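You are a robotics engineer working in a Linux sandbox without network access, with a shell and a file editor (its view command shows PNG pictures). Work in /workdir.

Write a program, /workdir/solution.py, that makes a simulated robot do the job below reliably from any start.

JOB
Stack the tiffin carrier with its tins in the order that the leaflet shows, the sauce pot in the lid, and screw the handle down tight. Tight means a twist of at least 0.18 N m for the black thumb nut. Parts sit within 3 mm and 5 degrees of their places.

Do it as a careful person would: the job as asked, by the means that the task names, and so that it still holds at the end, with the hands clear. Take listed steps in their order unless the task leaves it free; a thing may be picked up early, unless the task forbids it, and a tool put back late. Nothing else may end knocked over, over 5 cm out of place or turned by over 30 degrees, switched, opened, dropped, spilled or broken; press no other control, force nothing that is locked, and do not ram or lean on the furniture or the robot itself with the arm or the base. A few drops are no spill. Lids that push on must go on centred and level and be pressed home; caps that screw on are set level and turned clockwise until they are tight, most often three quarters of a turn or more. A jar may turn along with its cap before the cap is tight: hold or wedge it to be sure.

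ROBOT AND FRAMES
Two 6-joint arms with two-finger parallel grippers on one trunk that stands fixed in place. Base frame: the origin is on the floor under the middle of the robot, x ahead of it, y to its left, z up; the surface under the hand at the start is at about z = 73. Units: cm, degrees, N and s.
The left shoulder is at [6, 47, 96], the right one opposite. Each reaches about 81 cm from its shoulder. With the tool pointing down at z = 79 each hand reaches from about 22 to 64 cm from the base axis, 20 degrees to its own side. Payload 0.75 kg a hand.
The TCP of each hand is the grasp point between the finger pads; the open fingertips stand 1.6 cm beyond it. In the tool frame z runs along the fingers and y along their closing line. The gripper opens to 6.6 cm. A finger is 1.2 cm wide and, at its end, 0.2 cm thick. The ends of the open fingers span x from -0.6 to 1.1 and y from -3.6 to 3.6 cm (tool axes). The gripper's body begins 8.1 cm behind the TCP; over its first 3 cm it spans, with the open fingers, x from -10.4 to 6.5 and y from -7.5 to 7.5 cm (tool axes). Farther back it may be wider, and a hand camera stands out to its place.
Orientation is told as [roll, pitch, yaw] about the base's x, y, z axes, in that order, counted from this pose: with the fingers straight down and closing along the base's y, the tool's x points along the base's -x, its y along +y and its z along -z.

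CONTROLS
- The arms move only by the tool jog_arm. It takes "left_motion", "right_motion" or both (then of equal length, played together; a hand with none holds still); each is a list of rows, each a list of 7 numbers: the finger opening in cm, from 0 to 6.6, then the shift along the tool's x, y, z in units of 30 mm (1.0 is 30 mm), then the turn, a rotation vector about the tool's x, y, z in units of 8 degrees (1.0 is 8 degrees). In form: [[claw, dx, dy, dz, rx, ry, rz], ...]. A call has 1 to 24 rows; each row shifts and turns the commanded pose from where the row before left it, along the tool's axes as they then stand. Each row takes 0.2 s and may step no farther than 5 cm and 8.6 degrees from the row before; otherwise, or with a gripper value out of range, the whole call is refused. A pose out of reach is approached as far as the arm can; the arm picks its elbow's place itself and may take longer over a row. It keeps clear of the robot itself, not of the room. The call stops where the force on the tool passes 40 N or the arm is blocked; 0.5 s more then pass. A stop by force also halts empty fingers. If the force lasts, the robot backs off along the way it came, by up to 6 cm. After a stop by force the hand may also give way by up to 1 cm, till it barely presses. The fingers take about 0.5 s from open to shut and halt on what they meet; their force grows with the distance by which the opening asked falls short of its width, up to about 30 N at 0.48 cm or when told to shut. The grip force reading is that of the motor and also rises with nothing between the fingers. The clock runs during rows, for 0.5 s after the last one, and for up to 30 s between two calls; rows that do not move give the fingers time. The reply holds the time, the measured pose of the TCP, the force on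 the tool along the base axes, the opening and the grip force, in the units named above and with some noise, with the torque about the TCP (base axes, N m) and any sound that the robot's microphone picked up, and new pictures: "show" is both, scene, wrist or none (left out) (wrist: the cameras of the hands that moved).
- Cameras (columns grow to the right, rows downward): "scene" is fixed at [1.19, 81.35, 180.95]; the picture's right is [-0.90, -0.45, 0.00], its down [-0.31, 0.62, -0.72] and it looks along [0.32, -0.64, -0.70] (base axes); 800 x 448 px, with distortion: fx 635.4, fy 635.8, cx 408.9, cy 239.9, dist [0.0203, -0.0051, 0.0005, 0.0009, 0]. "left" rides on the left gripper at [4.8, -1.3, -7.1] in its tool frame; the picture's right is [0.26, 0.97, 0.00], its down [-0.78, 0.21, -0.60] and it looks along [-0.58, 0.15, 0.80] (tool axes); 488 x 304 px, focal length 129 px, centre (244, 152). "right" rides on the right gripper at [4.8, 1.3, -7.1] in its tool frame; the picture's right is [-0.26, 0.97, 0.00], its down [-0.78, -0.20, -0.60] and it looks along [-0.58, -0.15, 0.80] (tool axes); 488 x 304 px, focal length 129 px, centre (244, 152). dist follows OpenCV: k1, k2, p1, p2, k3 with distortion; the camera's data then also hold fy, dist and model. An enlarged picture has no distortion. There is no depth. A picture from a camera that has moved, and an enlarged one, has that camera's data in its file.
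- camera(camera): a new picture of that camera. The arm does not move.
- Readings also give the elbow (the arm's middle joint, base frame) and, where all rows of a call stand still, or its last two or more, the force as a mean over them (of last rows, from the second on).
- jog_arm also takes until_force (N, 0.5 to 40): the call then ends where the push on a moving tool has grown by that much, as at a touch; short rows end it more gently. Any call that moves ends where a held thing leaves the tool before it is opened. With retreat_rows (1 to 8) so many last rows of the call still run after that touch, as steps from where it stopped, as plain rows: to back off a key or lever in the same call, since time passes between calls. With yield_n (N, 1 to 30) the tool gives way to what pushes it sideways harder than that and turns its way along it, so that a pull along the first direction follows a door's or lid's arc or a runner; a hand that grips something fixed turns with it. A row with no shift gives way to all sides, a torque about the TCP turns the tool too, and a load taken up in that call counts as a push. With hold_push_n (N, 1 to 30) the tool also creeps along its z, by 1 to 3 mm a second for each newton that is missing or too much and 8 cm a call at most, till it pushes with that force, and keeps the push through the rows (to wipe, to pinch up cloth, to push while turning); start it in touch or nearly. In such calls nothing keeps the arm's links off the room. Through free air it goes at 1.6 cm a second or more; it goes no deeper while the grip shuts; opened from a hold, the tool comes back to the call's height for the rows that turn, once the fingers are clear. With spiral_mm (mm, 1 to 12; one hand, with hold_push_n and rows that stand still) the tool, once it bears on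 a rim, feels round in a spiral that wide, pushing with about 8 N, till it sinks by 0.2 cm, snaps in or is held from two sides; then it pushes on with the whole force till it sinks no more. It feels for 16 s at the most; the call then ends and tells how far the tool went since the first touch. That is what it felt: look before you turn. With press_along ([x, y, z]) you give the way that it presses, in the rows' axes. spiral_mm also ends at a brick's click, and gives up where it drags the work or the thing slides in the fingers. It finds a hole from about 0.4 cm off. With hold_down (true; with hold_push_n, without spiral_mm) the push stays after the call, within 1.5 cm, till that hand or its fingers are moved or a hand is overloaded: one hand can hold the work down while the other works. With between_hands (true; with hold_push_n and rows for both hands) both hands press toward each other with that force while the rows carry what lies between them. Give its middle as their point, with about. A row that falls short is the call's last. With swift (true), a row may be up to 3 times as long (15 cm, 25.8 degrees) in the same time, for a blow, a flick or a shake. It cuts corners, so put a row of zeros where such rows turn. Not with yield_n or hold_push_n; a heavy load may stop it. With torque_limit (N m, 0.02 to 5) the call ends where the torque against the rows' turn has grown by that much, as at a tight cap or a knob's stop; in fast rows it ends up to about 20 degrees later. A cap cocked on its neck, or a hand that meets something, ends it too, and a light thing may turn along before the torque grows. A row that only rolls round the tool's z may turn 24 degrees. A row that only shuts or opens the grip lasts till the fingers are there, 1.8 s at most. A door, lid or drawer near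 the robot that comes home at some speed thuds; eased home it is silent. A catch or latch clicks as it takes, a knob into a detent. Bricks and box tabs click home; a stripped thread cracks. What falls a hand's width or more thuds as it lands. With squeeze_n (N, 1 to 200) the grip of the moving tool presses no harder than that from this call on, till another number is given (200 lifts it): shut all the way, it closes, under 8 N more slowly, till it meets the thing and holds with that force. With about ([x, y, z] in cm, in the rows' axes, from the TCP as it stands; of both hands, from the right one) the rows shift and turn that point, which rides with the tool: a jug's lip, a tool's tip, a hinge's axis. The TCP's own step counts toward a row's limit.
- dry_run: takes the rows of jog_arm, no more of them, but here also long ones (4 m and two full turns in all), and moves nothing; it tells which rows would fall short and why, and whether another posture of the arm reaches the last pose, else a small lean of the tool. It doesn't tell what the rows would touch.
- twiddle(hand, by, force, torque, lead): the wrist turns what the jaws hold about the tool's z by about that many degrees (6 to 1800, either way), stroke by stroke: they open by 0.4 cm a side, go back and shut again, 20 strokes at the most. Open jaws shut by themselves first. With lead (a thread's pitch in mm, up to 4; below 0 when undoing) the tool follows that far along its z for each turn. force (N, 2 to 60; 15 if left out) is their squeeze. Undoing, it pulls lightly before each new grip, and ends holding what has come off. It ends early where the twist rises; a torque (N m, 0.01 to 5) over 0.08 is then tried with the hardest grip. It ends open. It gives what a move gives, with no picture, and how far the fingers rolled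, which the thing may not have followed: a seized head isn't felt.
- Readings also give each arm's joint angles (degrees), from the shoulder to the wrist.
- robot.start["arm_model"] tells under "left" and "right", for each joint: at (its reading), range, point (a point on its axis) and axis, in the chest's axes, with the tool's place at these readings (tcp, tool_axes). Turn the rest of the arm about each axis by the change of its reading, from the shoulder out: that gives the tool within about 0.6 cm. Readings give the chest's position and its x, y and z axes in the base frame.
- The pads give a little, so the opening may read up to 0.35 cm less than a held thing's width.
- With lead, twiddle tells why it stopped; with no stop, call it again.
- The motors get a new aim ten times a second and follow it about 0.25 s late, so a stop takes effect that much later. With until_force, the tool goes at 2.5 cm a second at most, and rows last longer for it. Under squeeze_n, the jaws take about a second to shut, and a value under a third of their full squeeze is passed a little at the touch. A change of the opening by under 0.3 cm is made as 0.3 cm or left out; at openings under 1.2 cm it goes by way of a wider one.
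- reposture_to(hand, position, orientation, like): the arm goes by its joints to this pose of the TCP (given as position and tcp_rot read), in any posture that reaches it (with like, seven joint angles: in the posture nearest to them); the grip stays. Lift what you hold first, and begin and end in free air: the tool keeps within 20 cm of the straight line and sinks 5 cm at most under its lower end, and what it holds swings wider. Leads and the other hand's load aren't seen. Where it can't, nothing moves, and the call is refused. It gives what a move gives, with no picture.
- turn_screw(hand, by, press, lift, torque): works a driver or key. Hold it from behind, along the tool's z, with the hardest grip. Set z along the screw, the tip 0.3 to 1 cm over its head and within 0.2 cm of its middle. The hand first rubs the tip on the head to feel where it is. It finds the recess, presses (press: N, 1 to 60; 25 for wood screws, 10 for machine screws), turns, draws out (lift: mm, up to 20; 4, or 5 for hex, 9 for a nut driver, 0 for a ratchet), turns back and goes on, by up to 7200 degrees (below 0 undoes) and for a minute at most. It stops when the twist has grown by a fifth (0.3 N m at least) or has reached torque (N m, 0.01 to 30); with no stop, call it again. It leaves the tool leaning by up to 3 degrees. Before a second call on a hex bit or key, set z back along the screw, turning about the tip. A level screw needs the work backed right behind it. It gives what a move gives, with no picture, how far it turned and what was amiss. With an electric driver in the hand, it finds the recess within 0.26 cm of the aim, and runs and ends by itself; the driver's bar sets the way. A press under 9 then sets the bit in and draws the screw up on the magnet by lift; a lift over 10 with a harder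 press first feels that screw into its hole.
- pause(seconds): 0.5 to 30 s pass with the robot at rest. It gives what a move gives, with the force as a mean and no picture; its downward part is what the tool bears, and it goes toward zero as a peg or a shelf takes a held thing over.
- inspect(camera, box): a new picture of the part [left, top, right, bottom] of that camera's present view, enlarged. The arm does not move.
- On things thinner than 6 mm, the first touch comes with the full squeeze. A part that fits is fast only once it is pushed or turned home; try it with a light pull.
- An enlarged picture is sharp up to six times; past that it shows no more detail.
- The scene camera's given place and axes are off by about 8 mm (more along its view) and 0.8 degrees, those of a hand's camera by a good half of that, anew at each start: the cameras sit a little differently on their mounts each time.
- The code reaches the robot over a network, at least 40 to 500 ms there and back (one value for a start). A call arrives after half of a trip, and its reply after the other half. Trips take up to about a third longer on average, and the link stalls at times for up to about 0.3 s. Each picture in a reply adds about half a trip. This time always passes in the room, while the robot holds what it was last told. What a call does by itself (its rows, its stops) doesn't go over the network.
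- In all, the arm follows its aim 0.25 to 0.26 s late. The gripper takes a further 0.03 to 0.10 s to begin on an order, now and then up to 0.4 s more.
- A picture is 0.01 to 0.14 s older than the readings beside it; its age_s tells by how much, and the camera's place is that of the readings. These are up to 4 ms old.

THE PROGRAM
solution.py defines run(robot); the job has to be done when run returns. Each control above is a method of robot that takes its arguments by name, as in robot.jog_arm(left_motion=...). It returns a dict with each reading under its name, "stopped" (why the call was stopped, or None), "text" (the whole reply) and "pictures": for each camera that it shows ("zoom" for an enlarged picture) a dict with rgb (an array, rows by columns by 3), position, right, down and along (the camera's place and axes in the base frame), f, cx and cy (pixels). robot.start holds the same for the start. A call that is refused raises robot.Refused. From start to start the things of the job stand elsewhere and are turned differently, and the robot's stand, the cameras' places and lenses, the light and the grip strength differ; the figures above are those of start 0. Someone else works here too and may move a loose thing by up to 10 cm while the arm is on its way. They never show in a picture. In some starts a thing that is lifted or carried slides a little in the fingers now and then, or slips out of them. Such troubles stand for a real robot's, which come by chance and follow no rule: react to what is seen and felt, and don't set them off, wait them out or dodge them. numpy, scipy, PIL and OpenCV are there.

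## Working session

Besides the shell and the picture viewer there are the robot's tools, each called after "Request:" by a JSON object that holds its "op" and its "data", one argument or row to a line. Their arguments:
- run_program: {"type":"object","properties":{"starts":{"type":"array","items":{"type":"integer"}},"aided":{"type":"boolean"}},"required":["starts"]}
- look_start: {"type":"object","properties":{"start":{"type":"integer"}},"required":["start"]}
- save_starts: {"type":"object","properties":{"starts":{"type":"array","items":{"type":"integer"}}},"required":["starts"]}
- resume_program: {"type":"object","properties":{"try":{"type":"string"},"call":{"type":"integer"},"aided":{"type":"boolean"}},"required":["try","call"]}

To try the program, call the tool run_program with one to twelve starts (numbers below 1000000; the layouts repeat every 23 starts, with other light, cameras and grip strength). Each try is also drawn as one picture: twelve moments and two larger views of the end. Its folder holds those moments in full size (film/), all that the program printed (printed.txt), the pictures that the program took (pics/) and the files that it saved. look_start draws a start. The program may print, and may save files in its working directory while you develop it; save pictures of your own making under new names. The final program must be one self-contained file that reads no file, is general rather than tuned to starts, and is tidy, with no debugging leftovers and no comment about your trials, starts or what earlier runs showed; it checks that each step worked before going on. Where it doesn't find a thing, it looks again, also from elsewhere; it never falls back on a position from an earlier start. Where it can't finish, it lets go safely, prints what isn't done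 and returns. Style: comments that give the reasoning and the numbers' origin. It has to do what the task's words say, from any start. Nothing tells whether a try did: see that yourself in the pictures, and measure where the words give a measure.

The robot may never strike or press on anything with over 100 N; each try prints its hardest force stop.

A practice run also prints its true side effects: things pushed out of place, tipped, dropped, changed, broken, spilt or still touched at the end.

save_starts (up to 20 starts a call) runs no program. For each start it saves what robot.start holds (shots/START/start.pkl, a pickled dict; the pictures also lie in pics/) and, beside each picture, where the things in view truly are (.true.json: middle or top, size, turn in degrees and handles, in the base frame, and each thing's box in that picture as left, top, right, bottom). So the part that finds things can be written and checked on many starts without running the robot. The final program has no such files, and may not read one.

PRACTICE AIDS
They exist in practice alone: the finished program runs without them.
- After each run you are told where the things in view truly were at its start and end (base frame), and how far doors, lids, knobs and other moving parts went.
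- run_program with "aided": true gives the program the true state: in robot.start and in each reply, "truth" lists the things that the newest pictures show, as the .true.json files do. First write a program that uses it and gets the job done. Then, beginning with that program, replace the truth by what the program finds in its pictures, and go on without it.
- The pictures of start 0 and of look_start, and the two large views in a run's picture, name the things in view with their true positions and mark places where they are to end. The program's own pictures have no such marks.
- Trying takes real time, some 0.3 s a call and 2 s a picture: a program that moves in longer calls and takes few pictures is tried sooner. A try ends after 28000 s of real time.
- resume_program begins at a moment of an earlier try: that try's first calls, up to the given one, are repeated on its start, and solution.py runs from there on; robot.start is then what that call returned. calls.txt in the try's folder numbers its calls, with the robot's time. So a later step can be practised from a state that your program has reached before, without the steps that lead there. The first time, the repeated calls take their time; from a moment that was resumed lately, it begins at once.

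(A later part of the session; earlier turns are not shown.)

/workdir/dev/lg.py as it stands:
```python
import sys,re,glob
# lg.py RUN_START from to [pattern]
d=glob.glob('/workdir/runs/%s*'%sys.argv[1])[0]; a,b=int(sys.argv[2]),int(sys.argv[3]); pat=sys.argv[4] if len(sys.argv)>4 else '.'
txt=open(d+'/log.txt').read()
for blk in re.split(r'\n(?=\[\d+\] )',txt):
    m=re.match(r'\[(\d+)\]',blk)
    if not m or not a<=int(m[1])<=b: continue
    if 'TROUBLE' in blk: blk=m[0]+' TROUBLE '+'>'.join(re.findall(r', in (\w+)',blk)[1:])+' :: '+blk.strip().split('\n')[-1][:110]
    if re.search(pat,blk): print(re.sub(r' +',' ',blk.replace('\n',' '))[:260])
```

```bash
cd /workdir; python dev/lg.py 050_start113 596 680 | cut -c1-220 | head -90; cat dev/mk.sh dev/full.py dev/util.py; cat dev/harness.py
```

```text
[597] track nut 1 0.93 [0.89 0.91] [-0.03 -0.01 0.07 -0.47 -0.73 -3.29]
[599] put nut 1 [-0.09 -0.04 0.07 -0.51 0.23 -0.02] [-0.5 0.8 5.5]
[604] examined [ 58.59 -40.37 -46.68 -34.78 -46.32 -50.8 -57.03 -39.83 -44.63 4.3 ]
[604] confirm nut 1 0.78 moved 0.15 [30.91 -3.73 73.81] h2.2 t0.0
[604] relocate handle right [ 37.23 -32.69 74.9 ] h0.0 t93.0 2.0 False
[607] confirm handle 0.82 moved 0.18 [ 43.56 -15.04 90.07] h-60.3 t86.0
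[607] relocate handle right [ 41.23 -32.73 74.9 ] h-90.0 t93.0 4.33 False
[609] confirm handle 0.88 moved 0.04 [ 43.55 -15.04 90.08] h-60.2 t86.2
[611] confirm handle 0.91 moved 0.06 [ 43.55 -15.04 90.09] h-60.1 t85.9
[613] at handle [-0.03 0.08 0.06 0.1 -0.2 0.1 ] [-0.2 0.1 1.6]
[614] shut 1.52 1.55 [ 0.01 0.04 0.12 -0.44 -0.26 0.13]
[616] track handle 0.83 [0.79 0.78] [-0.05 0.07 -0. 1.06 0.54 0.02]
[618] track handle 0.81 [0.8 0.8] [ 0.01 -0.01 0. 0.07 -0.27 0.16]
[620] put handle [-0.16 -0.01 -0.09 -0.22 0.28 -0.1 ] [-3.2 -1.4 6.4]
[625] confirm handle 0.85 moved 0.15 [ 41.41 -32.64 74.91] h-90.5 t93.0
[625] relocate handle right [ 43.22 -34.75 73.8 ] h180.0 t0.0 3.33 True
[628] confirm handle 0.93 moved 0.08 [ 41.4 -32.6 74.91] h-90.7 t93.0
[630] confirm handle 0.99 moved 0.03 [ 41.41 -32.6 74.91] h-90.8 t93.0
[633] at handle [-0.03 -0.11 0.04 -0.35 0.08 -0.37] [-1.5 -0.9 2.3]
[634] shut 0.29 0.4 [-0.13 -0.1 0.05 -0.15 0.32 -0.31]
[636] track handle 0.99 [0.89 0.89] [-0.03 -0.15 -0.5 1.45 -0.51 -0.39]
[643] put handle [ 0.08 -0.36 -0.03 -0.16 -0.18 -0.07] [-2.8 1. 14.2]
[648] confirm failed handle 0.31
[648] search handle 1.06 [ 24.75 -19.5 73.8 ] h100.0 t0.0
[648] found handle [ 25.9 -20.85 74.22] h109.0 t8.1 [0.5]
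[648] search handle 1.13 [ 26.5 -13.75 73.8 ] h-88.0 t0.0
[648] found handle [ 25.76 -13.29 75.4 ] h-82.4 t102.1 [0.69]
[648] TROUBLE fit_next>fetch>relocate>put>confirm :: <run_path>.Lost: the handle is not where it was
[655] search handle 1.11 [ 25.5 -33.5 73.8] h88.0 t0.0
[655] found handle [ 25.5 -33.5 73. ] h-92.0 t0.0 []
[655] search handle 1.45 [ 43.25 -35.5 73.8 ] h-160.0 t0.0
[655] found handle [ 43.35 -35.25 74.9 ] h-158.4 t93.0 [0.99]
[655] relocate handle right [ 41.22 -34.73 74.9 ] h-150.0 t93.0 0.0 False
[658] confirm handle 0.86 moved 0.21 [ 43.37 -35.36 74.92] h-158.5 t93.0
[660] confirm handle 0.73 moved 0.06 [ 43.37 -35.36 74.92] h-158.6 t93.0
[662] at handle [-0.04 0.13 -0.06 0.17 -0.24 -0.04] [-0.1 0.2 2.2]
[663] shut 0.29 0.4 [-0.15 0.08 -0.04 0.12 0.27 0.03]
[665] track handle 0.85 [0.72 0.75] [-0.04 -0.25 0.26 0.51 0.54 -0.31]
[667] track handle 0.82 [0.81 0.82] [ 0. -0.01 0.01 0.3 -0.08 -0.01]
[670] put handle [-0.18 -0.08 -0.12 -0.2 0.58 -0.07] [ 0.9 0.3 -4.9]
[674] confirm handle 0.87 moved 0.37 [ 41.68 -34.37 74.91] h-149.8 t93.0
[674] relocate handle right [ 43.25 -34.76 73.8 ] h180.0 t0.0 3.33 True
[677] confirm handle 0.9 moved 0.07 [ 41.67 -34.39 74.91] h-149.9 t93.0
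[679] confirm handle 0.88 moved 0.04 [ 41.68 -34.39 74.91] h-149.9 t93.0
#!/bin/bash
# mk.sh tail.py : build solution.py from src + dev harness + tail
cd /workdir; cat src/[1-9]*.py dev/harness.py $(for f in "$@"; do echo dev/$f; done) > solution.py
_run = run
class _Enough(BaseException): pass
_note = Arm.note
def _n2(s, reply):
    if getattr(s.robot, 'n', 0) > 2300: raise _Enough()
    _note(s, reply)
Arm.note = _n2
def run(robot):
    t0 = time.time(); rb = Counted(robot)
    try: _run(rb)
    except _Enough: print('CALL BUDGET SPENT')
    print('calls', rb.n, 'real', round(time.time() - t0), 'sim', rb.last.get('time'))
def reshape(job):
    for t in job.part.values():
        if t is not job.frame: t.solids=tuple(SHAPES[t.kind])
    job.frame.solids=tuple(SHAPES['frame'])+tuple(s.moved(*job.seat[n].pose[[0,2],3]) for n in job.seat if job.part[n] not in job.world.things for s in job.part[n].solids)
def say(arm,tag): print(NOW(),tag,arm.reply['text'].split('\n')[:1],arm.reply['stopped'],pp(arm.tool),arm.force,arm.reply['right_ft_torque'],arm.gap,arm.joints(arm.read))
def upgrade(job):
    """Brings a job saved by run 037 up to date."""
    job.fitted=[job.part[n] for n in job.seat if job.part[n] not in job.world.things];job.finished=False
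    for t in job.part.values():
        if not hasattr(t,'grasp'): t.grasp=t.home=None
        if t.kind=='handle' and t in job.fitted:
            g=[g for g in grasps('handle',1) if g.fits and not g.cost]
            t.grasp=max(g,key=lambda g:job.right.ease(job.frame.pose@job.seat['handle'].pose@g.pose))
    for a in job.arms:
        t=job.load(a) or (job.part['nut 1'] if a is job.right and hasattr(job,'grasp') and job.part['handle'] in job.fitted else None)
        if t and hasattr(job,'grasp'): t.grasp,t.home=job.grasp[a],job.home[a]
    return job
def finish(job, tighten=True):
    try:
        for _ in range(8):
            if job.unfitted(): job.persist(job.fit_next); save(job,'installed '+job.fitted[-1].name)
        if tighten: print({name: job.persist(job.tighten, job.seat[name]) for name in ("nut 2", "nut 1", "nut 2")})
        job.finished=True
    except Trouble as e: print('GIVE UP',e)
    job.leave()
import pickle, time, sys, os, glob, traceback
np.set_printoptions(precision=2, suppress=True, linewidth=200, legacy="1.25")
class Counted:
    def __init__(s, robot, n=0): s.r, s.n, s.start, s.Refused, s.last = robot, n, robot.start, robot.Refused, robot.start
    def __getattr__(s, k):
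        f = getattr(s.r, k)
        def call(**a):
            s.last = f(**a); s.n += 1
            if k in ('camera', 'inspect'):
                os.makedirs('rep', exist_ok=True)
                for name, p in s.last['pictures'].items():
                    cv2.imwrite('rep/%04d_%s.png' % (s.n, name), p['rgb'][:, :, ::-1]); pickle.dump({q: v for q, v in p.items() if q != 'rgb'}, open('rep/%04d_%s.pkl' % (s.n, name), 'wb'))
            else: open('moves.txt', 'a').write('%d %s %s\n' % (s.n, k, s.last['text'].replace('\n', ' | ')))
            return s.last
        return call
class _P(pickle.Pickler):
    def persistent_id(s, o):
        if isinstance(o, Counted): return 'robot'
        if isinstance(o, type) and o.__name__ in globals() and globals()[o.__name__] is o and o.__module__ == Counted.__module__: return 'c:' + o.__name__
        if isinstance(o, dict) and 'pictures' in o: return 'reply'
        if o is Grasp: return 'c:Grasp'
        if _rb[0] and o is _rb[0].Refused: return 'refused'
def save(job, tag='', extra=None, name='state'):
    rb = job.arms[0].robot; os.makedirs('rep', exist_ok=True)
    with open(f'rep/{name}_{rb.n}.pkl', 'wb') as f: _P(f).dump((job, extra))
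    if tag: debug('SAVED', tag)
def load(robot, path, cls=None, extra=False):
    rb = Counted(robot, int(path.split('_')[-1][:-4])) if hasattr(robot, 'Refused') else robot
    class U(pickle.Unpickler):
        def persistent_load(s, p): return rb if p == 'robot' else getattr(robot, 'Refused', KeyError) if p == 'refused' else getattr(robot, 'start', {}) if p == 'reply' else globals().get(p[2:], Job)
    job, e = U(open(path, 'rb')).load()
    if cls: job.__class__ = cls
    return (job, e) if extra else job
def resume(robot, run, n, cls=None): return load(robot, glob.glob(f'/workdir/runs/{run}*/rep/state_{n}.pkl')[0], cls)
LOG = [None]
def debug(*a): print(NOW(), *[round(float(x), 2) if isinstance(x, (float, np.floating)) else x for x in a], file=LOG[0], flush=True)
_rb = [None]
def NOW(): return '[%s]' % (_rb[0].n if _rb[0] else '')
_init = Counted.__init__
def _i2(s, *a): _init(s, *a); _rb[0] = s
Counted.__init__ = _i2
def pp(T): return '%s h%.1f t%.1f' % (T[:3, 3], heading(T), tilt(T))
#ONLINE
LOG[0] = open('log.txt', 'a')
def _wrap(cls, name):
    f = getattr(cls, name)
    def g(self, *a, **k):
        save(self, '', (a, k), name)
        return f(self, *a, **k)
    setattr(cls, name, g)
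for _n in ("observe", "pick", "gauge", "examine", "seek"):
    for _c in (Scout, Worker, Fitter, Screwer, Job):
        if _n in _c.__dict__: _wrap(_c, _n)
```

```bash
cd /workdir; cat src/1_geometry.py src/2_kinematics.py src/3_shapes.py
```

```text
"""Stacks the tiffin carrier as the leaflet shows and screws its handle down."""
import collections
import contextlib
import copy
import functools
import itertools

import cv2
import numpy as np
from scipy import fft
from scipy.optimize import linear_sum_assignment
from scipy.spatial.transform import Rotation


class Trouble(Exception):
    """A step did not work; the text says which."""


# ---------------------------------------------------------------------------
# Geometry. Poses are 4 x 4 matrices; units are cm and degrees throughout.
# ---------------------------------------------------------------------------

RAD = np.pi / 180
UP = np.array([0., 0., 1.])


def shift(x=0., y=0., z=0.):
    pose = np.eye(4)
    pose[:3, 3] = x, y, z
    return pose


def _turn(degrees, i, j):
    pose = np.eye(4)
    pose[i, i] = pose[j, j] = np.cos(degrees * RAD)
    pose[j, i] = np.sin(degrees * RAD)
    pose[i, j] = -pose[j, i]
    return pose


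def turn_x(degrees):
    return _turn(degrees, 1, 2)


def turn_y(degrees):
    return _turn(degrees, 2, 0)


def turn_z(degrees):
    return _turn(degrees, 0, 1)


def inv(pose):
    out = np.eye(4)
    out[:3, :3] = pose[:3, :3].T
    out[:3, 3] = -out[:3, :3] @ pose[:3, 3]
    return out


def carry(pose, points):
    return np.asarray(points, float) @ pose[:3, :3].T + pose[:3, 3]


def from_vector(v):
    """The pose of six numbers: a shift and a rotation vector."""
    pose = shift(*v[:3])
    pose[:3, :3] = cv2.Rodrigues(np.asarray(v[3:], float) * RAD)[0]
    return pose


def to_vector(pose):
    return np.r_[pose[:3, 3], Rotation.from_matrix(pose[:3, :3]).as_rotvec() / RAD]


def twists(pose, points, axes):
    """How `pose` moves, in its own axes, per degree about each axis through each point."""
    linear = np.cross(axes, pose[:3, 3] - points) * RAD
    return np.c_[linear @ pose[:3, :3], axes @ pose[:3, :3]].T


def frame_twists(pose, frame):
    """How `pose` moves, in its own axes, per shift and turn in the axes of `frame`."""
    slides = np.r_[pose[:3, :3].T @ frame[:3, :3], np.zeros((3, 3))]
    return np.c_[slides, twists(pose, frame[:3, 3], frame[:3, :3].T)]


def heading(pose):
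    return np.arctan2(pose[1, 0], pose[0, 0]) / RAD


def tilt(pose):
    return np.arccos(np.clip(pose[2, 2], -1, 1)) / RAD


def upright(pose):
    return shift(*pose[:3, 3]) @ turn_z(heading(pose))


def apart(a, b):
    """The distance between two poses as seen from above."""
    return np.linalg.norm(a[:2, 3] - b[:2, 3])


# ---------------------------------------------------------------------------
# The arms' kinematics
# ---------------------------------------------------------------------------

DOWN = np.diag([-1., 1., -1., 1.])      # the tool's axes at roll = pitch = yaw = 0
FLANGE = turn_y(-90) @ DOWN
# Link lengths from the robot's arm_model: the elbow lies 30 above and 6 ahead
# of the shoulder, the wrist 30 beyond the elbow, the TCP 20 beyond the wrist.
UPPER, CRANK, FOREARM, HAND = 30., 6., 30., 20.
# The joints' ranges less a margin. The elbow and the wrist also stay 14
# degrees from straight, where a small step of the tool is a large one of a joint.
JOINT_LOW = np.array([-120., -95., 25., -165., 14., -168.])
JOINT_HIGH = np.array([120., 66., 170., 165., 120., 168.])


class Linkage:
    """An arm as its readings tell it, and the errors that put it elsewhere."""

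    # Expected errors: six joint zeros (mostly in the wrist), the shoulder's place,
    # and the camera's place and aim on its mount, as the robot's data give them.
    SPREAD = np.array([.6, .6, .6, 2., 1.5, 2.3] + [.4] * 3 + [.4] * 3 + [.5] * 3)

    def __init__(self, shoulder, mount):
        self.shoulder = np.asarray(shoulder, float)
        self.mount = mount
        self.errors, self._cache = np.zeros(15), {}

    def chain(self, q):
        """The tool's pose at joint angles q, with a point on each joint's axis and that axis."""
        waist = shift(*self.shoulder) @ turn_z(q[0]) @ turn_y(q[1])
        elbow = waist @ shift(CRANK, 0, UPPER) @ turn_y(q[2] - 90)
        wrist = elbow @ shift(FOREARM) @ turn_x(q[3]) @ turn_y(q[4])
        tool = wrist @ turn_x(q[5]) @ shift(HAND) @ FLANGE
        points = np.array([f[:3, 3] for f in (waist, waist, elbow, wrist, wrist, wrist)])
        axes = np.array([UP, waist[:3, 1], elbow[:3, 1], elbow[:3, 0], wrist[:3, 1], wrist[:3, 0]])
        return tool, points, axes

    def forward(self, q):
        return self.chain(q)[0]

    def joints(self, tool):
        """Joint angles for a tool pose, elbow up; beyond reach, those of the straight arm."""
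        flange = tool[:3, :3] @ FLANGE[:3, :3].T
        wrist = tool[:3, 3] - HAND * flange[:, 0] - self.shoulder
        upper, crank = np.hypot(UPPER, CRANK), np.arctan2(CRANK, UPPER)
        span = np.clip(np.linalg.norm(wrist), 2., upper + FOREARM - 1e-6)
        rise = np.arctan2(wrist[2], np.hypot(wrist[0], wrist[1]))
        rise += np.arccos((upper ** 2 + span ** 2 - FOREARM ** 2) / (2 * upper * span))
        bend = np.arccos((span ** 2 - upper ** 2 - FOREARM ** 2) / (2 * upper * FOREARM))
        q = np.array([np.arctan2(wrist[1], wrist[0]), np.pi / 2 - rise - crank, bend + crank]) / RAD
        m = (turn_z(q[0]) @ turn_y(q[1] + q[2] - 90))[:3, :3].T @ flange
        return np.r_[q, np.arctan2(m[1, 0], -m[2, 0]) / RAD, np.arccos(np.clip(m[0, 0], -1, 1)) / RAD,
                     np.arctan2(m[0, 1], m[0, 2]) / RAD]

    def slack(self, tool):
        """Degrees between a tool pose and the nearest joint limit; below 0 it is out of reach."""
        q = self.joints(tool)
        return min((q - JOINT_LOW).min(), (JOINT_HIGH - q).min())

    def _real(self, read):
        key = read.tobytes() + self.errors.tobytes()
        if key not in self._cache:
            q = self.joints(read)
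            tool, points, axes = self.chain(q + self.errors[:6])
            if len(self._cache) > 500:
                self._cache.clear()
            self._cache[key] = shift(*self.errors[6:9]) @ tool @ inv(self.forward(q)) @ read, points, axes
        return self._cache[key]

    def true(self, read):
        """Where the tool really is when it reads so."""
        return self._real(read)[0]

    def as_read(self, true):
        """What the tool reads when it really is there."""
        read = true
        for _ in range(3):
            read = read @ inv(self.true(read)) @ true
        return read

    def ease(self, true):
        """The slack with which the tool gets to a real pose."""
        too_far = np.linalg.norm(carry(true, [0, 0, -HAND]) - self.shoulder) > 63
        return -99. if too_far or self.slack(true) < -20 else self.slack(self.as_read(true))

    def lens(self):
        """The camera's real pose in the tool's frame."""
        return self.mount @ from_vector(self.errors[9:])

    def error_twists(self, pose, read):
        """How something at `pose` that rides on the tool moves with the first nine errors."""
        _, points, axes = self._real(read)
        return np.c_[twists(pose, points, axes), frame_twists(pose, np.eye(4))[:, :3]]


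# ---------------------------------------------------------------------------
# The parts' shapes. Sizes were measured in close-up pictures. Each part's
# origin is the middle of its underside, and x runs through its ears.
# ---------------------------------------------------------------------------

def _between(start, step, low, high):
    """Where the lines start + t * step enter and leave the span from low to high."""
    step = np.where(np.abs(step) < 1e-9, 1e-9, step)
    a, b = (low - start) / step, (high - start) / step
    return np.minimum(a, b), np.maximum(a, b)


def _within(start, step, radius):
    """Where the lines start + t * step enter and leave a cylinder round the z axis."""
    a = (step[:, :2] ** 2).sum(1) + 1e-12
    b = (start[:, :2] * step[:, :2]).sum(1)
    square = b * b - a * ((start[:, :2] ** 2).sum(1) - radius ** 2)
    root = np.sqrt(np.maximum(square, 0))
    return np.where(square > 0, (-b - root) / a, 9.), np.where(square > 0, (-b + root) / a, -9.)


class Cylinder:
    """Upright, perhaps bored. `edges` names what counts: top, its far side, bottom, sides, hole, hole underneath."""

    def __init__(self, radius, low, high, x=0., bore=0., edges="tbsh"):
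        self.radius, self.low, self.high, self.bore, self.edges = radius, low, high, bore, edges
        self.foot = np.array([x, 0., 0.])

    def lines(self, eye, step):
        """Points on the edges, about `step` apart, and the edges' directions there."""
        x, y, _ = eye - self.foot
        for key, radius, z in (("t", self.radius, self.high), ("f", self.radius, self.high),
                               ("b", self.radius, self.low), ("h", self.bore, self.high), ("u", self.bore, self.low)):
            if key in self.edges and radius:
                a = np.linspace(0, 2 * np.pi, int(6 + 2 * np.pi * radius / step), endpoint=False)
                a = a[x * np.cos(a) + y * np.sin(a) < radius] if key == "f" else a
                yield (self.foot + np.c_[radius * np.cos(a), radius * np.sin(a), np.full_like(a, z)],
                       np.c_[-np.sin(a), np.cos(a), 0 * a])
        if "s" in self.edges and np.hypot(x, y) > self.radius:
            z = np.linspace(self.low, self.high, int(4 + (self.high - self.low) / step))[1:-1]
            for side in (1, -1):
                a = np.arctan2(y, x) + side * np.arccos(self.radius / np.hypot(x, y))
                yield (self.foot + self.radius * np.array([np.cos(a), np.sin(a), 0]) + np.outer(z, UP),
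                       np.tile(UP, (len(z), 1)))

    def hides(self, points, eye, grow):
        start, step = points - self.foot, eye - points
        enter, leave = _between(start[:, 2], step[:, 2], self.low - grow, self.high + grow)
        a, b = _within(start, step, self.radius + grow)
        enter, leave = np.maximum(np.maximum(enter, a), 0), np.minimum(np.minimum(leave, b), 1)
        a, b = _within(start, step, self.bore - grow) if self.bore > max(grow, 0) else (9., -9.)
        return (enter < leave) & ((enter < a) | (leave > b))

    def distance(self, points):
        r = np.linalg.norm(points[:, :2] - self.foot[:2], axis=1)
        side = np.maximum(r - self.radius, self.bore - r if self.bore else -9.)
        end = np.maximum(self.low - points[:, 2], points[:, 2] - self.high)
        return np.hypot(np.maximum(side, 0), np.maximum(end, 0))

    def moved(self, x, z):
        return Cylinder(self.radius, self.low + z, self.high + z, self.foot[0] + x, self.bore, self.edges)

    def skin(self):
        """Points on the side and the top, a centimetre apart at the most."""
        rings = [(self.radius, z) for z in np.linspace(self.low, self.high, int(2 + self.high - self.low))]
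        rings += [(radius, self.high) for radius in np.arange(self.radius - 1, self.bore, -1)]
        return self.foot + [[radius * np.cos(a), radius * np.sin(a), z] for radius, z in rings
                            for a in np.linspace(0, 2 * np.pi, int(2 + 7 * radius), endpoint=False)]


class Block:
    """A box given by its spans in the frame `pose`. `edges` names the axes whose edges show."""

    def __init__(self, x, y, z, pose=np.eye(4), edges="xyz"):
        spans = np.array([x, y, z], float)
        self.pose = pose @ shift(*spans.mean(1))
        self.half, self.edges = np.abs(spans[:, 1] - spans[:, 0]) / 2, edges

    def lines(self, eye, step):
        for axis, a, b in itertools.product(range(3), (1, -1), (1, -1)):
            if "xyz"[axis] in self.edges:
                t = np.linspace(-1, 1, int(4 + 2 * self.half[axis] / step))[1:-1]
                points = np.roll(np.c_[t, np.full_like(t, a), np.full_like(t, b)], axis, 1) * self.half
                yield carry(self.pose, points), np.tile(self.pose[:3, axis], (len(t), 1))

    def hides(self, points, eye, grow):
        start = carry(inv(self.pose), points)
        enter, leave = _between(start, carry(inv(self.pose), eye) - start, -self.half - grow, self.half + grow)
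        return np.maximum(enter.max(1), 0) < np.minimum(leave.min(1), 1)

    def distance(self, points):
        return np.linalg.norm(np.maximum(np.abs(carry(inv(self.pose), points)) - self.half, 0), axis=1)

    def moved(self, x, z):
        return Block(*np.c_[-self.half, self.half], shift(x, 0, z) @ self.pose, self.edges)

    def skin(self, step=1.):
        grid = itertools.product(*(np.linspace(-h, h, int(2 + 2 * h / step)) for h in self.half))
        return carry(self.pose, list(grid))


class Bar(Block):
    """A block with rounded edges, of which only the silhouette shows."""

    def __init__(self, x, y, z, radius, pose=np.eye(4)):
        super().__init__(x, y, z, pose)
        self.radius = radius

    def lines(self, eye, step):
        for points, directions in Block(*np.c_[-self.half, self.half] + [self.radius, -self.radius]).lines(eye, step):
            normal = np.cross(directions[0], carry(inv(self.pose), eye) - points[0])
            normal *= np.sign(normal @ points[0]) / np.linalg.norm(normal)
            if (normal * points[0] >= 0).all():
                yield carry(self.pose, points + self.radius * normal), directions @ self.pose[:3, :3].T

    def hides(self, points, eye, grow):
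        return super().hides(points, eye, grow - .42 * self.radius)      # the largest box inside it

    def moved(self, x, z):
        return Bar(*np.c_[-self.half, self.half], self.radius, shift(x, 0, z) @ self.pose)


def outline(solids, eye, step, within=None):
    """The edge points of a shape that show from `eye`, with their directions."""
    found = [(p, d, np.full(len(p), i)) for i, solid in enumerate(solids) for p, d in solid.lines(eye, step)]
    points, directions, owner = (np.concatenate(column) for column in zip(*found))
    if within:
        keep = within(points)
        points, directions, owner = points[keep], directions[keep], owner[keep]
    keep = np.ones(len(points), bool)
    for i, solid in enumerate(solids):
        # Shrunk by 0.1 mm, a solid doesn't hide its own edges; where two solids meet there is no edge.
        keep &= ~solid.hides(points, eye, -.012) & ((owner == i) | (solid.distance(points) > .02))
    return points[keep], directions[keep]


BOARD_TOP = 73.8        # the table at 73, and 0.8 of board
TABLE_TOP = 73.
ROD_X, ROD_TOP = 7.4, 18.5
RODS = np.array([[ROD_X, 0, 0], [-ROD_X, 0, 0]])
TIN_RADIUS, TIN_HEIGHT = 5.49, 3.6


def ears(low, high, root, edges="x"):
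    return [solid for s in (1, -1) for solid in (
        Cylinder(1.095, low, high, x=s * ROD_X, bore=.368),
        Block((s * root, s * 6.8), (-.695, .695), (low, high), edges=edges))]


def handle_leg(s):
    return Block((-.2, .2), (-.69, .69), (.1, 4.3), pose=shift(s * 4.62, 0, .2) @ turn_y(-s * 23.3), edges="z")


SHAPES = {
    "board": [Block((-44, 44), (-17, 17), (0, .8), edges="xy")],
    "frame": [Cylinder(.3, .7, ROD_TOP, x=x, edges="ts") for x in RODS[:, 0]]
             + [Cylinder(5.6, .4, .8, edges="t"), Block((-8.5, 8.5), (-1.1, 1.1), (.4, .8), edges="xy")],
    "tin": [Cylinder(TIN_RADIUS, .2, TIN_HEIGHT, bore=5.2, edges="fbs"), Cylinder(5.25, 0, 2., edges="")]
           + ears(2.28, 3.3, 5.4),
    "lid": [Cylinder(5.59, .12, .42), Cylinder(2.6, .3, 1.6, bore=2.27, edges="tsh")] + ears(.13, .9, 5.42, "xy"),
    "pot": [Cylinder(2., 0, 1, edges="b"), Cylinder(2.2, .21, 2.2, edges="bs"), Cylinder(2.225, 2.1, 2.62, edges="fb")],
    "handle": [Bar((-3.25, 3.25), (-.85, .85), (3.65, 5.2), .3), handle_leg(1), handle_leg(-1)] + ears(0, .41, 4.5),
    "nut": [Cylinder(1.28, .6, 2., bore=.35), Cylinder(.78, 0, .7, bore=.49, edges="bsu")],
}

# How the parts can rest on a level plane, in each of their postures. The handle
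# lies on the rims of its ears and on its grip, which is 5 mm thinner.
UPRIGHT, LYING, INVERTED = range(3)
RESTS = {kind: [shift()] for kind in SHAPES}
RESTS["nut"] += [shift(-1.3, 0, 1.3) @ turn_y(90), shift(z=2) @ turn_y(180)]
RESTS["handle"] += [shift(z=1.1) @ turn_x(93)]
ROUND = ("pot", "nut")


def posture(kind, pose):
    return min(round(tilt(pose) / 90), len(RESTS[kind]) - 1)


def roll_to(direction):
    """The turn of a lying nut about its axis that makes a direction its underside."""
    return turn_z(np.arctan2(direction[1], direction[0]) / RAD)


# A finger, as two convex pieces in the tool's frame with y counted from its pad:
# the tip's size is in the robot's data, the rest was measured in the hand's pictures.
FINGER = [np.array([[x, y, z] for x, thick, z in piece for y in (0, thick)]) for piece in (
    [(1.1, .25, 1.6), (-.6, .25, 1.6), (1.9, 1.7, -3.5), (-3., 1.7, -6.)],
    [(1.8, 2., -3.), (2.9, 2.2, -3.8), (3.3, 2.2, -5.), (3.1, 2.2, -8.1), (-3., 2.2, -8.1), (-3., 2.2, -6.)])]


def fingers(gap):
    return [(piece + [0, gap / 2, 0]) * [1, side, 1] for piece in FINGER for side in (1, -1)]


@functools.lru_cache(None)
def hand_blocks(gap, side):
    """The hand as blocks in the tool's frame: the fingers in slices, their rail, motor and both cameras."""
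    blocks = [Block((-2.8, 2.8), (-7.5, 7.5), (-11.2, -8.1)), Block((-3.2, 3.2), (-3.6, 3.6), (-23, -11)),
              Block((-10.4, -2), (-2.4, 2.4), (-13.5, -8.4)), Block((3, 6.5), (side * -.4, side * 3), (-10, -6.5))]
    for x, thick, z in (((-.8, 1.2), .45, (1.6, .9)), ((-1.3, 1.5), .85, (.9, -.5)),
                        ((-2.1, 1.9), 1.55, (-.5, -3)), ((-3, 3.3), 2.2, (-3, -8.1))):
        blocks += [Block(x, (s * gap / 2, s * (gap / 2 + thick)), z) for s in (1, -1)]
    return tuple(blocks)


@functools.lru_cache(None)
def skin(solids):
    return np.vstack([solid.skin() for solid in solids])


@functools.lru_cache(None)
def corners(blocks):
    return np.vstack([block.skin(99) for block in blocks])


@functools.lru_cache(None)
def bounds(solids):
    return Block(*np.c_[skin(solids).min(0) - .1, skin(solids).max(0) + .1])
```

```bash
cd /workdir; cat src/4_pictures.py src/5_world.py src/6_finding.py
```

```text
# ---------------------------------------------------------------------------
# Pictures, and fitting a shape to the edges in one
# ---------------------------------------------------------------------------

def camera_pose(data):
    u, _, v = np.linalg.svd(np.c_[data["right"], data["down"], data["along"]])
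    pose = shift(*data["position"])
    pose[:3, :3] = u @ v
    return pose


class Picture:
    """A picture from a hand's camera, whole or enlarged."""

    def __init__(self, data, arm):
        self.rgb, self.f, self.arm, self.stance = data["rgb"], data["f"], arm, arm.stance
        self.centre = np.array([data["cx"], data["cy"]]) - .5
        self.read = camera_pose(data) @ inv(arm.mount)
        # The root evens out the grain between dark and bright parts.
        self.smooth = cv2.GaussianBlur(16 * np.sqrt(self.rgb.astype(np.float32) + 8), (0, 0), .8)
        self.gap, self.free = arm.gap, self._beside_fingers(arm.gap)

    def _beside_fingers(self, gap):
        mask = np.zeros(self.rgb.shape[:2], np.uint8)
        for piece in fingers(gap):
            corners = self.pixels(carry(inv(self.arm.lens()), piece))
            cv2.fillConvexPoly(mask, cv2.convexHull(corners.astype(np.int32)), 1)
        # A margin of 2.5 degrees covers what isn't known of the camera's mount.
        return cv2.distanceTransform(1 - mask, cv2.DIST_L2, 3) > 2.5 * RAD * self.f

    def tool(self):
        return self.arm.true(self.read) @ self.stance.pose

    def camera(self):
        return self.tool() @ self.arm.lens()

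    def pose_of(self, thing):
        """Where a thing was when the picture was taken."""
        return self.tool() @ thing.place.pose if thing.place.hand is self.arm else thing.pose

    def pixels(self, points):
        """The pixels of points given in the camera's frame."""
        return self.centre + self.f * points[..., :2] / np.maximum(points[..., 2:], .1)

    def shows(self, points):
        pixels = self.pixels(points)
        inner = np.clip(pixels, 3, np.subtract(self.free.shape[::-1], 4))
        u, v = inner.astype(int).T
        # The camera sits 1.3 cm off the hand's middle: fingers that are open farther hide nothing between them.
        between = (np.abs(carry(self.arm.lens(), points)[:, 1]) < self.gap / 2) & (self.gap > 2.2)
        return (points[:, 2] > 1) & (inner == pixels).all(1) & (self.free[v, u] | between)

    def project(self, pose, points, directions):
        """Edge points in the camera's frame, their pixels and the edges' normals in the picture."""
        points = carry(pose, points)
        pixels = self.pixels(points)
        along = self.pixels(points + .01 * directions @ pose[:3, :3].T) - pixels
        along /= np.linalg.norm(along, axis=1, keepdims=True) + 1e-12
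        return points, pixels, np.c_[-along[:, 1], along[:, 0]]

    def nearest_edges(self, pixels, normals, reach):
        """How far along each normal an edge lies, preferring strong and near ones, and a weight for it."""
        steps = np.arange(-reach - 2, reach + 2.1, .5)
        profile = 0
        for aside in (-1.2, 0, 1.2):
            line = (pixels + aside * normals[:, ::-1] * [1, -1])[:, None] + steps[:, None] * normals[:, None]
            profile += cv2.remap(self.smooth, line.astype(np.float32), None, cv2.INTER_LINEAR,
                                 borderMode=cv2.BORDER_REPLICATE) / 3
        slope = np.linalg.norm(profile[:, 2:] - profile[:, :-2], axis=2)
        before, here, after, steps = slope[:, :-2], slope[:, 1:-1], slope[:, 2:], steps[2:-2]
        peak = (here >= before) & (here > after) & (here > 2.5)     # the grain gives slopes up to about 2
        best = (peak * here / (here + 12) * np.exp(-.5 * (steps / (.6 * reach)) ** 2)).argmax(1)
        before, here, after, peak = (a[np.arange(len(best)), best] for a in (before, here, after, peak))
        offset = steps[best] + .25 * (before - after) / np.minimum(before - 2 * here + after, -1e-6)
        return np.where(peak, offset, reach), peak * here / (here + 10)

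    def outline(self, solids, pose, hidden):
        """The edge points, and their directions, that show of a shape at `pose` in the camera's frame."""
        eye = inv(pose)[:3, 3]
        nearest = min(solid.distance(eye[None])[0] for solid in solids)
        points, directions = outline(solids, eye, max(2.5 * nearest / self.f, .03),
                                     lambda p: self.shows(carry(pose, p)))
        if len(points):
            keep = ~hidden(points)
            points, directions = points[keep], directions[keep]
        # One point to three pixels, so that a far edge counts for no more than it shows.
        keep = np.unique(self.pixels(carry(pose, points)) // 3, axis=0, return_index=True)[1]
        return points[keep], directions[keep]

    def edge_distances(self):
        """For each of eight directions, how many pixels it is to the nearest edge that faces so."""
        slopes = cv2.Sobel(self.smooth, -1, 1, 0) + 1j * cv2.Sobel(self.smooth, -1, 0, 1)
        slope = np.sqrt((slopes ** 2).sum(2))       # over the three colours; Sobel gives eight times the slope
        edges = cv2.Canny(slope.real.astype(np.int16), slope.imag.astype(np.int16), 16, 24, L2gradient=True) > 0
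        facing = [np.abs(np.sin(np.angle(slope) - a)) < .3 for a in np.arange(8) * np.pi / 8]
        return np.array([cv2.distanceTransform(np.uint8(~(edges & ok)), cv2.DIST_L2, 3) for ok in facing])

    def scores(self, poses, points, directions, blur):
        """For many poses at once, the share of an outline that has a fitting edge within about `blur` pixels."""
        turns = poses[:, :3, :3].transpose(0, 2, 1).astype(np.float32)
        seen = np.float32(points) @ turns + np.float32(poses[:, None, :3, 3])
        along = np.float32(directions) @ turns
        along = along[..., :2] * seen[..., 2:] - seen[..., :2] * along[..., 2:]
        facing = np.rint(np.arctan2(along[..., 0], -along[..., 1]) * 8 / np.pi).astype(int) % 8
        pixels = np.clip(np.rint(self.pixels(seen)), 0, np.subtract(self.free.shape[::-1], 1)).astype(int)
        return (1 / (1 + (self.edge_distances[facing, pixels[..., 1], pixels[..., 0]] / blur) ** 2)).mean(1)

    def fit(self, points, directions, pose, spread, reach):
        """Moves an outline, at `pose` in the camera's frame, onto the edges within `reach` pixels of it."""
        moved, prior = np.zeros(6), np.diag(1 / np.square(spread))
        for limit in np.geomspace(max(reach, 2), 2, 4 + int(3 * np.log2(max(reach, 2) / 2))):
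            pose = pose @ from_vector(step) if moved.any() else pose
            seen, pixels, normals = self.project(pose, points, directions)
            offsets, weights = self.nearest_edges(pixels, normals, limit)
            across = np.c_[normals, -(normals * seen[:, :2]).sum(1) / seen[:, 2]] * self.f / seen[:, 2:]
            across = across @ pose[:3, :3]
            slopes = np.c_[across, np.cross(points, across) * RAD]
            step = np.zeros(6)
            for scale in (limit / 2, limit / 3, limit / 5, limit / 5):
                # An edge is found to about half a pixel; strays count less.
                weighted = slopes.T * weights / (1 + ((offsets - slopes @ step) / scale) ** 2) / .5 ** 2
                step = np.linalg.solve(weighted @ slopes + prior, weighted @ offsets - prior @ moved)
            moved += step + 1e-12
        match = np.mean((np.abs(offsets - slopes @ step) < .8) & (weights > 0))
        return Fit(self, pose, weighted @ slopes, weighted @ offsets, step, match, points)


class Fit:
    """What one picture tells of a shape's pose: a quadratic cost round `pose` in the camera's frame."""

    def __init__(self, picture, pose, information, pull, step, match, points):
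        self.picture, self.pose, self.match, self.points = picture, pose, match, points
        self.information = information + 1e-3 * np.eye(6)
        self.best = np.linalg.solve(self.information, pull + 1e-3 * step)
        self.found = pose @ from_vector(step)


# ---------------------------------------------------------------------------
# The world: the things' poses and the arms' errors, adjusted together to all
# that the pictures have shown. The joint readings repeat to a tenth of a
# millimetre but are off by millimetres and degrees; the pictures tell by how much.
# ---------------------------------------------------------------------------

# How far an upright pose may be from its first guess: shifts in cm and turns in degrees, in its own axes.
FLAT = np.array([3, 3, .03, .15, .15, 20])      # on the board
LOOSE = np.array([3, 3, .6, 15, 15, 20])        # over its edge, or not yet known
HELD = np.array([.4, .4, .4, 5, 5, 5])          # in the fingers
STANCE = np.array([.03, .03, .03, .06, .06, .06])       # a tool, beyond what its arm's fifteen errors explain
BENT = np.array([.15, .15, .15, .6, .6, .6])        # the same under a load or a push


# The rounds of a search: its blur as a share of the spread, the share of poses kept, the outline points used.
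BREEDING = [(.25, .05, 60), (.2, .035, 100), (.13, .025, 100), (.1, .02, 150), (.06, .015, 150), (.03, .01, 200),
            (0, .007, 200), (0, 0, 250)]
PENALTY = .012      # of two poses that fit alike, the one nearer to the guess wins


def levelled(pose, z=BOARD_TOP):
    return shift(z=z - pose[2, 3]) @ upright(pose)


def own_axes(spread, pose):
    """Six numbers that are meant for an upright thing, for one that may be lying."""
    vertical = np.tile(pose[2, :3] ** 2, 2)
    return np.repeat(spread[0::3], 3) * (1 - vertical) + np.repeat(spread[2::3], 3) * vertical


class Place:
    """A pose that holds for a while: where a thing stands, how it sits in a hand, or a tool's local error."""

    def __init__(self, pose, spread, hand=None, guess=None):
        self.pose, self.spread, self.hand = pose, np.asarray(spread, float), hand
        self.guess = pose if guess is None else guess


class Thing:
    def __init__(self, name, kind, place=None):
        self.name, self.kind, self.place, self.solids = name, kind, place, tuple(SHAPES[kind])
        self.top = kind, name.split()[0], shift()       # what shows from above: its kind, colour and pose
        self.grasp = self.home = None       # how it was last taken, and from where
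        self.match = .7     # a true fit matches at least this share of its outline, a false one about .4

    @property
    def pose(self):
        hand = self.place.hand
        return hand.tool @ self.place.pose if hand else self.place.pose


class Sighting:
    """A fit, with the weight that is left once its shared errors are allowed for."""

    def __init__(self, fit, place):
        self.pose, self.best, self.place, self.trust = fit.pose, fit.best, place, 1.
        picture, hand = fit.picture, place.hand
        self.viewer = (picture.arm, picture.read, picture.stance)
        self.holder = hand and (hand, hand.read, hand.stance)
        # The shapes hold to 0.15 mm. Blur shifts an outline by a quarter pixel, which reads as depth.
        ray = np.r_[inv(fit.pose)[:3, 3] - fit.points.mean(0), 0, 0, 0]
        size = np.sqrt(fit.points.var(0).sum())
        floor = np.diag([.015] * 3 + [.015 / size / RAD] * 3) ** 2
        floor += np.outer(ray, ray) * (ray @ ray) * (.25 / picture.f / size) ** 2
        self.information = np.linalg.inv(np.linalg.inv(fit.information) + floor)

    def linearise(self):
        """The misfit, and its slopes by all that it depends on."""
        arm, read, stance = self.viewer
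        tool, pose = arm.true(read) @ stance.pose, self.place.pose
        movers = [(-1, arm, read, stance, tool)]
        if self.place.hand is arm:
            pose, movers = tool @ pose, []
        elif self.holder:
            hand, read, stance = self.holder
            movers.append((1, hand, read, stance, hand.true(read) @ stance.pose))
            pose = movers[1][-1] @ pose
        camera = tool @ arm.lens()
        slopes = {self.place: np.eye(6), arm: np.c_[np.zeros((6, 9)), -frame_twists(pose, camera)]}
        for sign, mover, read, stance, frame in movers:
            slopes.setdefault(mover, np.zeros((6, 15)))[:, :9] = sign * mover.error_twists(pose, read)
            slopes[stance] = sign * frame_twists(pose, frame)
        return to_vector(inv(camera @ self.pose) @ pose) - self.best, slopes


class World:
    def __init__(self, arms):
        self.arms, self.things, self.board = arms, [], None
        self.sightings, self.lasting = [], None       # the first `lasting` sightings are kept for good

    def adjust(self, rounds=3):
        """Gauss-Newton over all errors and places; sightings that disagree with the rest lose weight."""
        for turn in range(rounds):
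            terms = [s.linearise() for s in self.sightings]
            places = [p for p in dict.fromkeys(p for _, slopes in terms for p in slopes) if p not in self.arms]
            spreads = [a.SPREAD for a in self.arms] + [p.spread for p in places]
            ends = np.cumsum([len(spread) for spread in spreads])
            index = dict(zip(self.arms + places, np.split(np.arange(ends[-1]), ends[:-1])))
            off = np.concatenate([a.errors for a in self.arms] + [to_vector(inv(p.guess) @ p.pose) for p in places])
            matrix = np.diag(np.concatenate(spreads) ** -2.)
            pull = -matrix @ off
            for sighting, (misfit, slopes) in zip(self.sightings, terms):
                if turn:
                    sighting.trust = 1 / (1 + misfit @ sighting.information @ misfit / 15)
                columns, slope = np.concatenate([index[p] for p in slopes]), np.hstack(list(slopes.values()))
                weighted = slope.T @ sighting.information * sighting.trust
                matrix[np.ix_(columns, columns)] += weighted @ slope
                pull[columns] -= weighted @ misfit
            step = np.linalg.solve(matrix, pull)
            for arm in self.arms:
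                arm.errors += step[index[arm]]
            for place in places:
                place.pose = place.pose @ from_vector(step[index[place]])

    def outline(self, picture, thing, pose):
        """What a picture shows of a thing at `pose`; other things, and the other hand, may hide it."""
        camera = picture.camera()
        others = [(inv(o.pose), o.solids) for o in self.things if o not in (thing, self.board)]
        others += [(inv(arm.tool), arm.blocks()) for arm in self.arms
                   if arm is not picture.arm and picture.stance is picture.arm.stance]

        def hidden(points):
            covered = np.zeros(len(points), bool)
            for frame, solids in others:
                local, eye = carry(frame @ pose, points), carry(frame, camera[:3, 3])
                if bounds(solids).hides(local, eye, 0.).any():
                    for solid in solids:
                        covered |= solid.hides(local, eye, 0.)
            return covered

        return picture.outline(thing.solids, inv(camera) @ pose, hidden)

    def explore(self, pictures, thing, pose, spread, pivot, count):
        """The pose, within about `spread` round `pivot`, whose outline lies best on the pictures' edges.

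        Rims, food and neighbouring parts give many parallel edges, on which a fit that only goes
        downhill would come to rest. So poses are drawn at random, and the best are bred ever more narrowly.
        """
        views, chance = [], np.random.default_rng(0)
        for picture in pictures:
            points, directions = self.outline(picture, thing, pose)
            if len(points) >= 12:
                order = chance.permutation(len(points))
                seen = inv(picture.camera()) @ pose
                scale = picture.f / np.linalg.norm(carry(seen, points), axis=1).mean()      # pixels to a cm
                views.append((picture, seen, points[order], directions[order], scale))
                pivot = shift(*points.mean(0)) if pivot is None else pivot
        if not views:
            return pose
        slack = .15 if len(views) > 1 else 0.       # cm by which two cameras may disagree

        def moves(draws):
            poses = np.tile(np.eye(4), (len(draws), 1, 1))
            poses[:, :3, 3] = draws[:, :3] * spread[:3]
            poses[:, :3, :3] = Rotation.from_rotvec(draws[:, 3:] * spread[3:], degrees=True).as_matrix()
            return pivot @ poses @ inv(pivot)

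        draws = chance.standard_normal((count, 6)) * chance.uniform(0, 1, (count, 1))
        for coarse, kept, size in BREEDING:
            poses = moves(draws)
            merit = -PENALTY * np.abs(draws).sum(1)
            for picture, seen, points, directions, scale in views:
                blur = max(1., scale * slack, scale * coarse * spread[0])
                merit += picture.scores(seen @ poses, points[:size], directions[:size], blur) / len(views)
            best = draws[np.argsort(-merit)[:int(kept * count) + 1]]
            a, b, c = best[chance.integers(len(best), size=(3, count // 5))]
            draws = np.r_[best, a + (b - c) * chance.uniform(0, .7, (len(a), 1))]
        return pose @ moves(best[:1])[0]

    def fit(self, picture, thing, doubt, pose=None):
        """Fits a thing that is within `doubt` cm of its pose (or of `pose`), without any effect on what is known."""
        camera = picture.camera()
        pose = picture.pose_of(thing) if pose is None else pose
        spread = np.minimum(thing.place.spread + own_axes([0, 0, 1, 2, 2, 0], pose) * doubt,
                            np.repeat([1, 8], 3) * doubt)
        reach = min(doubt * picture.f / np.linalg.norm(camera[:3, 3] - pose[:3, 3]), 30)
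        if thing is not self.board and reach > 3:
            likely = spread * own_axes([1, 1, .5, .5, .5, 1], pose)
            pose, reach = self.explore([picture], thing, pose, likely, None, 1000), 2.5
        points, directions = self.outline(picture, thing, pose)
        return picture.fit(points, directions, inv(camera) @ pose, spread, reach) if len(points) >= 12 else None

    def refine(self, pictures, things, doubts, least=.5):
        """Fits things in all pictures, ever more narrowly, and keeps the fits that match `least` of the outline.

        Returns the matches of the first thing.
        """
        if self.lasting:
            del self.sightings[self.lasting:-40]
        earlier = len(self.sightings)
        for doubt in doubts:
            fits = [(self.fit(picture, thing, doubt), thing) for thing in things for picture in pictures]
            fits = [(fit, thing) for fit, thing in fits if fit and fit.match >= least]
            self.sightings[earlier:] = [Sighting(fit, thing.place) for fit, thing in fits]
            self.adjust()
        return [fit.match for fit, thing in fits if thing is things[0]]

    def inside(self, points):
        """How far within the board's edge points lie, seen from above."""
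        return ([44, 17] - np.abs(carry(inv(self.board.pose), points)[..., :2])).min(-1)

    def ground(self, points):
        """The height of the board or the table under points."""
        return np.where(self.inside(points) > 0, BOARD_TOP, TABLE_TOP)


# ---------------------------------------------------------------------------
# Finding things. The pictures are laid flat onto level planes; a thing is where
# its edges and its colours, each at its own height, agree with them.
# ---------------------------------------------------------------------------

CELL = .25
CORNER = np.array([10., -80.])          # the map spans what the arms can reach
MAP_SIZE = (288, 576)
BOARD_BLUE = np.array([100., 138., 175.])       # the board in neutral light, for the white balance
TIN_COLOURS = ("green", "red", "white", "yellow")


def paints(rgb):
    """How much each pixel of a white-balanced picture looks like each paint, from 0 to 1."""
    r, g, b = np.moveaxis(rgb, -1, 0)
    top = np.maximum(np.maximum(r, g), b) + 10

    def above(value, level, width):
        return np.clip((value - level) / width + .5, 0, 1)

    bright = above(top, 105, 40)
    return {"blue": above((b - r) / top, .2, .1) * above((b - g) / top, .08, .08) * above(top, 60, 20),
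            "green": above((g - np.maximum(r, b)) / top, .08, .12),
            "red": above((r - np.maximum(g, b)) / top, .25, .2) * above((b - g) / top, -.16, .12),
            "yellow": above((g - b) / top, .25, .2) * above((g - r) / top, -.33, .1) * above((r - g) / top, 0, .1),
            "white": (1 - above((top - np.minimum(np.minimum(r, g), b)) / top, .24, .14)) * bright,
            "black": 1 - bright}


def balance(pictures):
    """Gives each picture the colours it would have in neutral light, going by the blue board."""
    for arm in {p.arm for p in pictures}:
        own = np.vstack([p.rgb[p.free] for p in pictures if p.arm is arm]).astype(np.float32)
        blue = own[(own[:, 2] > 1.25 * own[:, 0]) & (own[:, 2] > 50)]
        if len(blue) < 500:
            raise Trouble("the board is not in view")
        arm.gain = (BOARD_BLUE / np.median(blue, axis=0)).astype(np.float32)


class Map:
    """Some pictures, laid flat at any height and merged, the nearer view counting more."""

    def __init__(self, pictures):
        self.pictures, self.layers = pictures, {}

    def layer(self, z):
        if z not in self.layers:
            x, y = np.indices(MAP_SIZE).reshape(2, -1) * CELL + CORNER[:, None]
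            total, sums = 1e-6, {}
            for picture in self.pictures:
                points = carry(inv(picture.camera()), np.c_[x, y, np.full_like(x, z)])
                lookup = picture.pixels(points).reshape(*MAP_SIZE, 2).astype(np.float32)
                weight = (picture.shows(points) * (30 / np.linalg.norm(points, axis=1)) ** 4).reshape(MAP_SIZE)
                flat = cv2.remap(picture.smooth, lookup, None, cv2.INTER_LINEAR)
                # Edges as complex numbers of twice their direction: both signs of a step add up, clutter cancels.
                edge = ((cv2.Sobel(flat, -1, 0, 1) + 1j * cv2.Sobel(flat, -1, 1, 0)) ** 2).sum(2) / 64
                fields = paints(cv2.remap(picture.rgb, lookup, None, cv2.INTER_LINEAR) * picture.arm.gain)
                fields["edge"] = edge / (np.abs(edge) + 5 ** 2)
                total = total + weight
                sums = {key: sums.get(key, 0) + weight * field for key, field in fields.items()}
            self.layers[z] = {key: fft.fft2((value / total).astype(np.complex64)) for key, value in sums.items()}
        return self.layers[z]

    def match(self, marks):
        """For each cell, the weighted sum of the fields under marks (field, point, weight) set off from it."""
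        total = 0
        for field, points, weights in marks:
            heights = np.round(points[:, 2] / .8) * .8 + TABLE_TOP
            for z in np.unique(heights):
                kernel = np.zeros(MAP_SIZE, np.complex64)
                cells = np.round(points[heights == z, :2] / CELL).astype(int)
                np.add.at(kernel, tuple(cells.T), weights[heights == z])
                total = total + self.layer(z)[field] * fft.fft2(kernel).conj()
        return fft.ifft2(total).real


def patch(x, y, z, inside=lambda x, y: True):
    return np.array([[a, b, z] for a in np.arange(*x, CELL) for b in np.arange(*y, CELL) if inside(a, b)])


def ring(inner, outer, z, x=0.):
    return patch((-outer, outer), (-outer, outer), z, lambda a, b: inner <= np.hypot(a, b) <= outer) + [x, 0, 0]


@functools.lru_cache(None)
def looks(kind, colour):
    """The colours by which a part is known from above: (paint, points, weight)."""
    def both_ears(z):
        return np.vstack([ring(.5, .95, z, x) for x in RODS[:, 0]])

    if kind == "tin":
        return [(colour, both_ears(3.3), .7), (colour, ring(5.1, 5.45, 3.6), .3)]
    return {"lid": [("green", ring(0, 5.2, .4), .7), ("green", both_ears(.9), .3)],
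            "frame": [("white", ring(0, 5.2, .8), .7), ("white", both_ears(.8), .3), ("white", ring(6.3, 7, .8), -.5)],
            "pot": [("white", ring(0, 1.9, 2.7), .6)],
            "handle": [("black", patch((-2.75, 2.8), (-.5, .6), 4.6), .7), ("white", both_ears(.4), .3)],
            "nut": [("black", ring(.4, 1., 1.3), 1.), ("black", ring(2., 2.6, 1.3), -1.)]}[kind]


def search(chart, kind, colour, rest):
    """The best score of a part in each cell of the map, and the heading that gives it."""
    rest = shift(z=BOARD_TOP - TABLE_TOP) @ rest
    points, directions = outline(SHAPES[kind], carry(inv(rest), [0, 0, 1e3]), CELL,
                                 lambda p: p[:, 2] < 6)     # the rods' tips are too small to count
    best, headings = np.full(MAP_SIZE, -9.), np.zeros(MAP_SIZE)
    turns = 360 if posture(kind, rest) else 1 if kind in ROUND else 180
    for angle in range(0, turns, 20 if kind in ROUND else 4):
        pose = turn_z(angle) @ rest
        along = directions @ pose[:3, :3].T
        marks = [("edge", carry(pose, points), -(along[:, 0] + 1j * along[:, 1]) ** 2 / len(points))]
        painted = shift(z=BOARD_TOP - TABLE_TOP) if kind == "nut" else pose     # a nut is a black spot either way up
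        marks += [(paint, carry(painted, where), np.full(len(where), weight / len(where)))
                  for paint, where, weight in looks(kind, colour)]
        score = chart.match(marks)
        headings[score > best] = angle
        best = np.maximum(best, score)
    return best, headings


def find_board(pictures):
    chart = Map(pictures)
    blue = fft.ifft2(chart.layer(BOARD_TOP)["blue"]).real > .5
    blue = cv2.morphologyEx(blue.astype(np.uint8), cv2.MORPH_OPEN, np.ones((7, 7), np.uint8))
    if blue.sum() * CELL ** 2 < 1000:       # a third of its area
        raise Trouble("the board is not in view")
    centre, (width, length), angle = cv2.minAreaRect(np.argwhere(blue).astype(np.float32))
    return shift(*(CORNER + CELL * np.array(centre)), TABLE_TOP) @ turn_z(angle + 90 * (length > width))


def board_only(picture):
    """The picture with nothing left in it but the board's silhouette, so that no other edge can be taken for it."""
    blue = (paints(picture.rgb * picture.arm.gain)["blue"] > .5) & picture.free
    blue = cv2.morphologyEx(blue.astype(np.uint8), cv2.MORPH_OPEN, np.ones((5, 5), np.uint8))
    plain = copy.copy(picture)
    plain.smooth = np.zeros_like(picture.smooth)
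    if blue.any():
        cv2.fillConvexPoly(plain.smooth, cv2.convexHull(cv2.findNonZero(blue)), (99, 99, 99))
    plain.smooth = cv2.GaussianBlur(plain.smooth, (0, 0), 1.5)
    return plain


def on_leaflet(board, across, up):
    """Points on the leaflet, whose foot is about 23 cm behind the board's middle and which leans back by 30 degrees."""
    return board[:3, 3] + np.stack([23 + up / 2, across, up * np.cos(30 * RAD)], axis=-1)


def read_order(picture, board):
    """The tins' colours from the bottom up in the leaflet's drawing of the finished carrier, or None.

    The drawing is in the bottom row: four bands of colour with the green lid as a fifth. Every
    order is tried at every place there, and is as good as its worst band. White is the lack of paint.
    """
    points = on_leaflet(board, *np.meshgrid(np.arange(-34, 34, .1), np.arange(-4, 16, .1)))
    lookup = picture.pixels(carry(inv(picture.camera()), points.reshape(-1, 3))).astype(np.float32)
    paint = paints(cv2.remap(picture.rgb, lookup.reshape(*points.shape[:2], 2), None, cv2.INTER_LINEAR)
                   * picture.arm.gain)
    paint["white"] = 1 - np.max([paint[colour] for colour in TIN_COLOURS if colour != "white"], axis=0)
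    scores = collections.defaultdict(float)
    for pitch in range(10, 14):     # mm; 11.5 on the sheet, which may stand nearer or farther
        band = {colour: cv2.blur(paint[colour], (14, pitch)) for colour in TIN_COLOURS}
        for order in itertools.permutations(TIN_COLOURS):
            bands = [np.roll(band[colour], -i * pitch, 0) for i, colour in enumerate(order + ("green",))]
            scores[order] = max(scores[order], np.min(bands, axis=0).max())
    best, second = sorted(scores, key=scores.get)[:-3:-1]
    debug("leaflet", best, scores[best], second, scores[second])
    return best if scores[best] > max(.5, scores[second] + .1) else None
```

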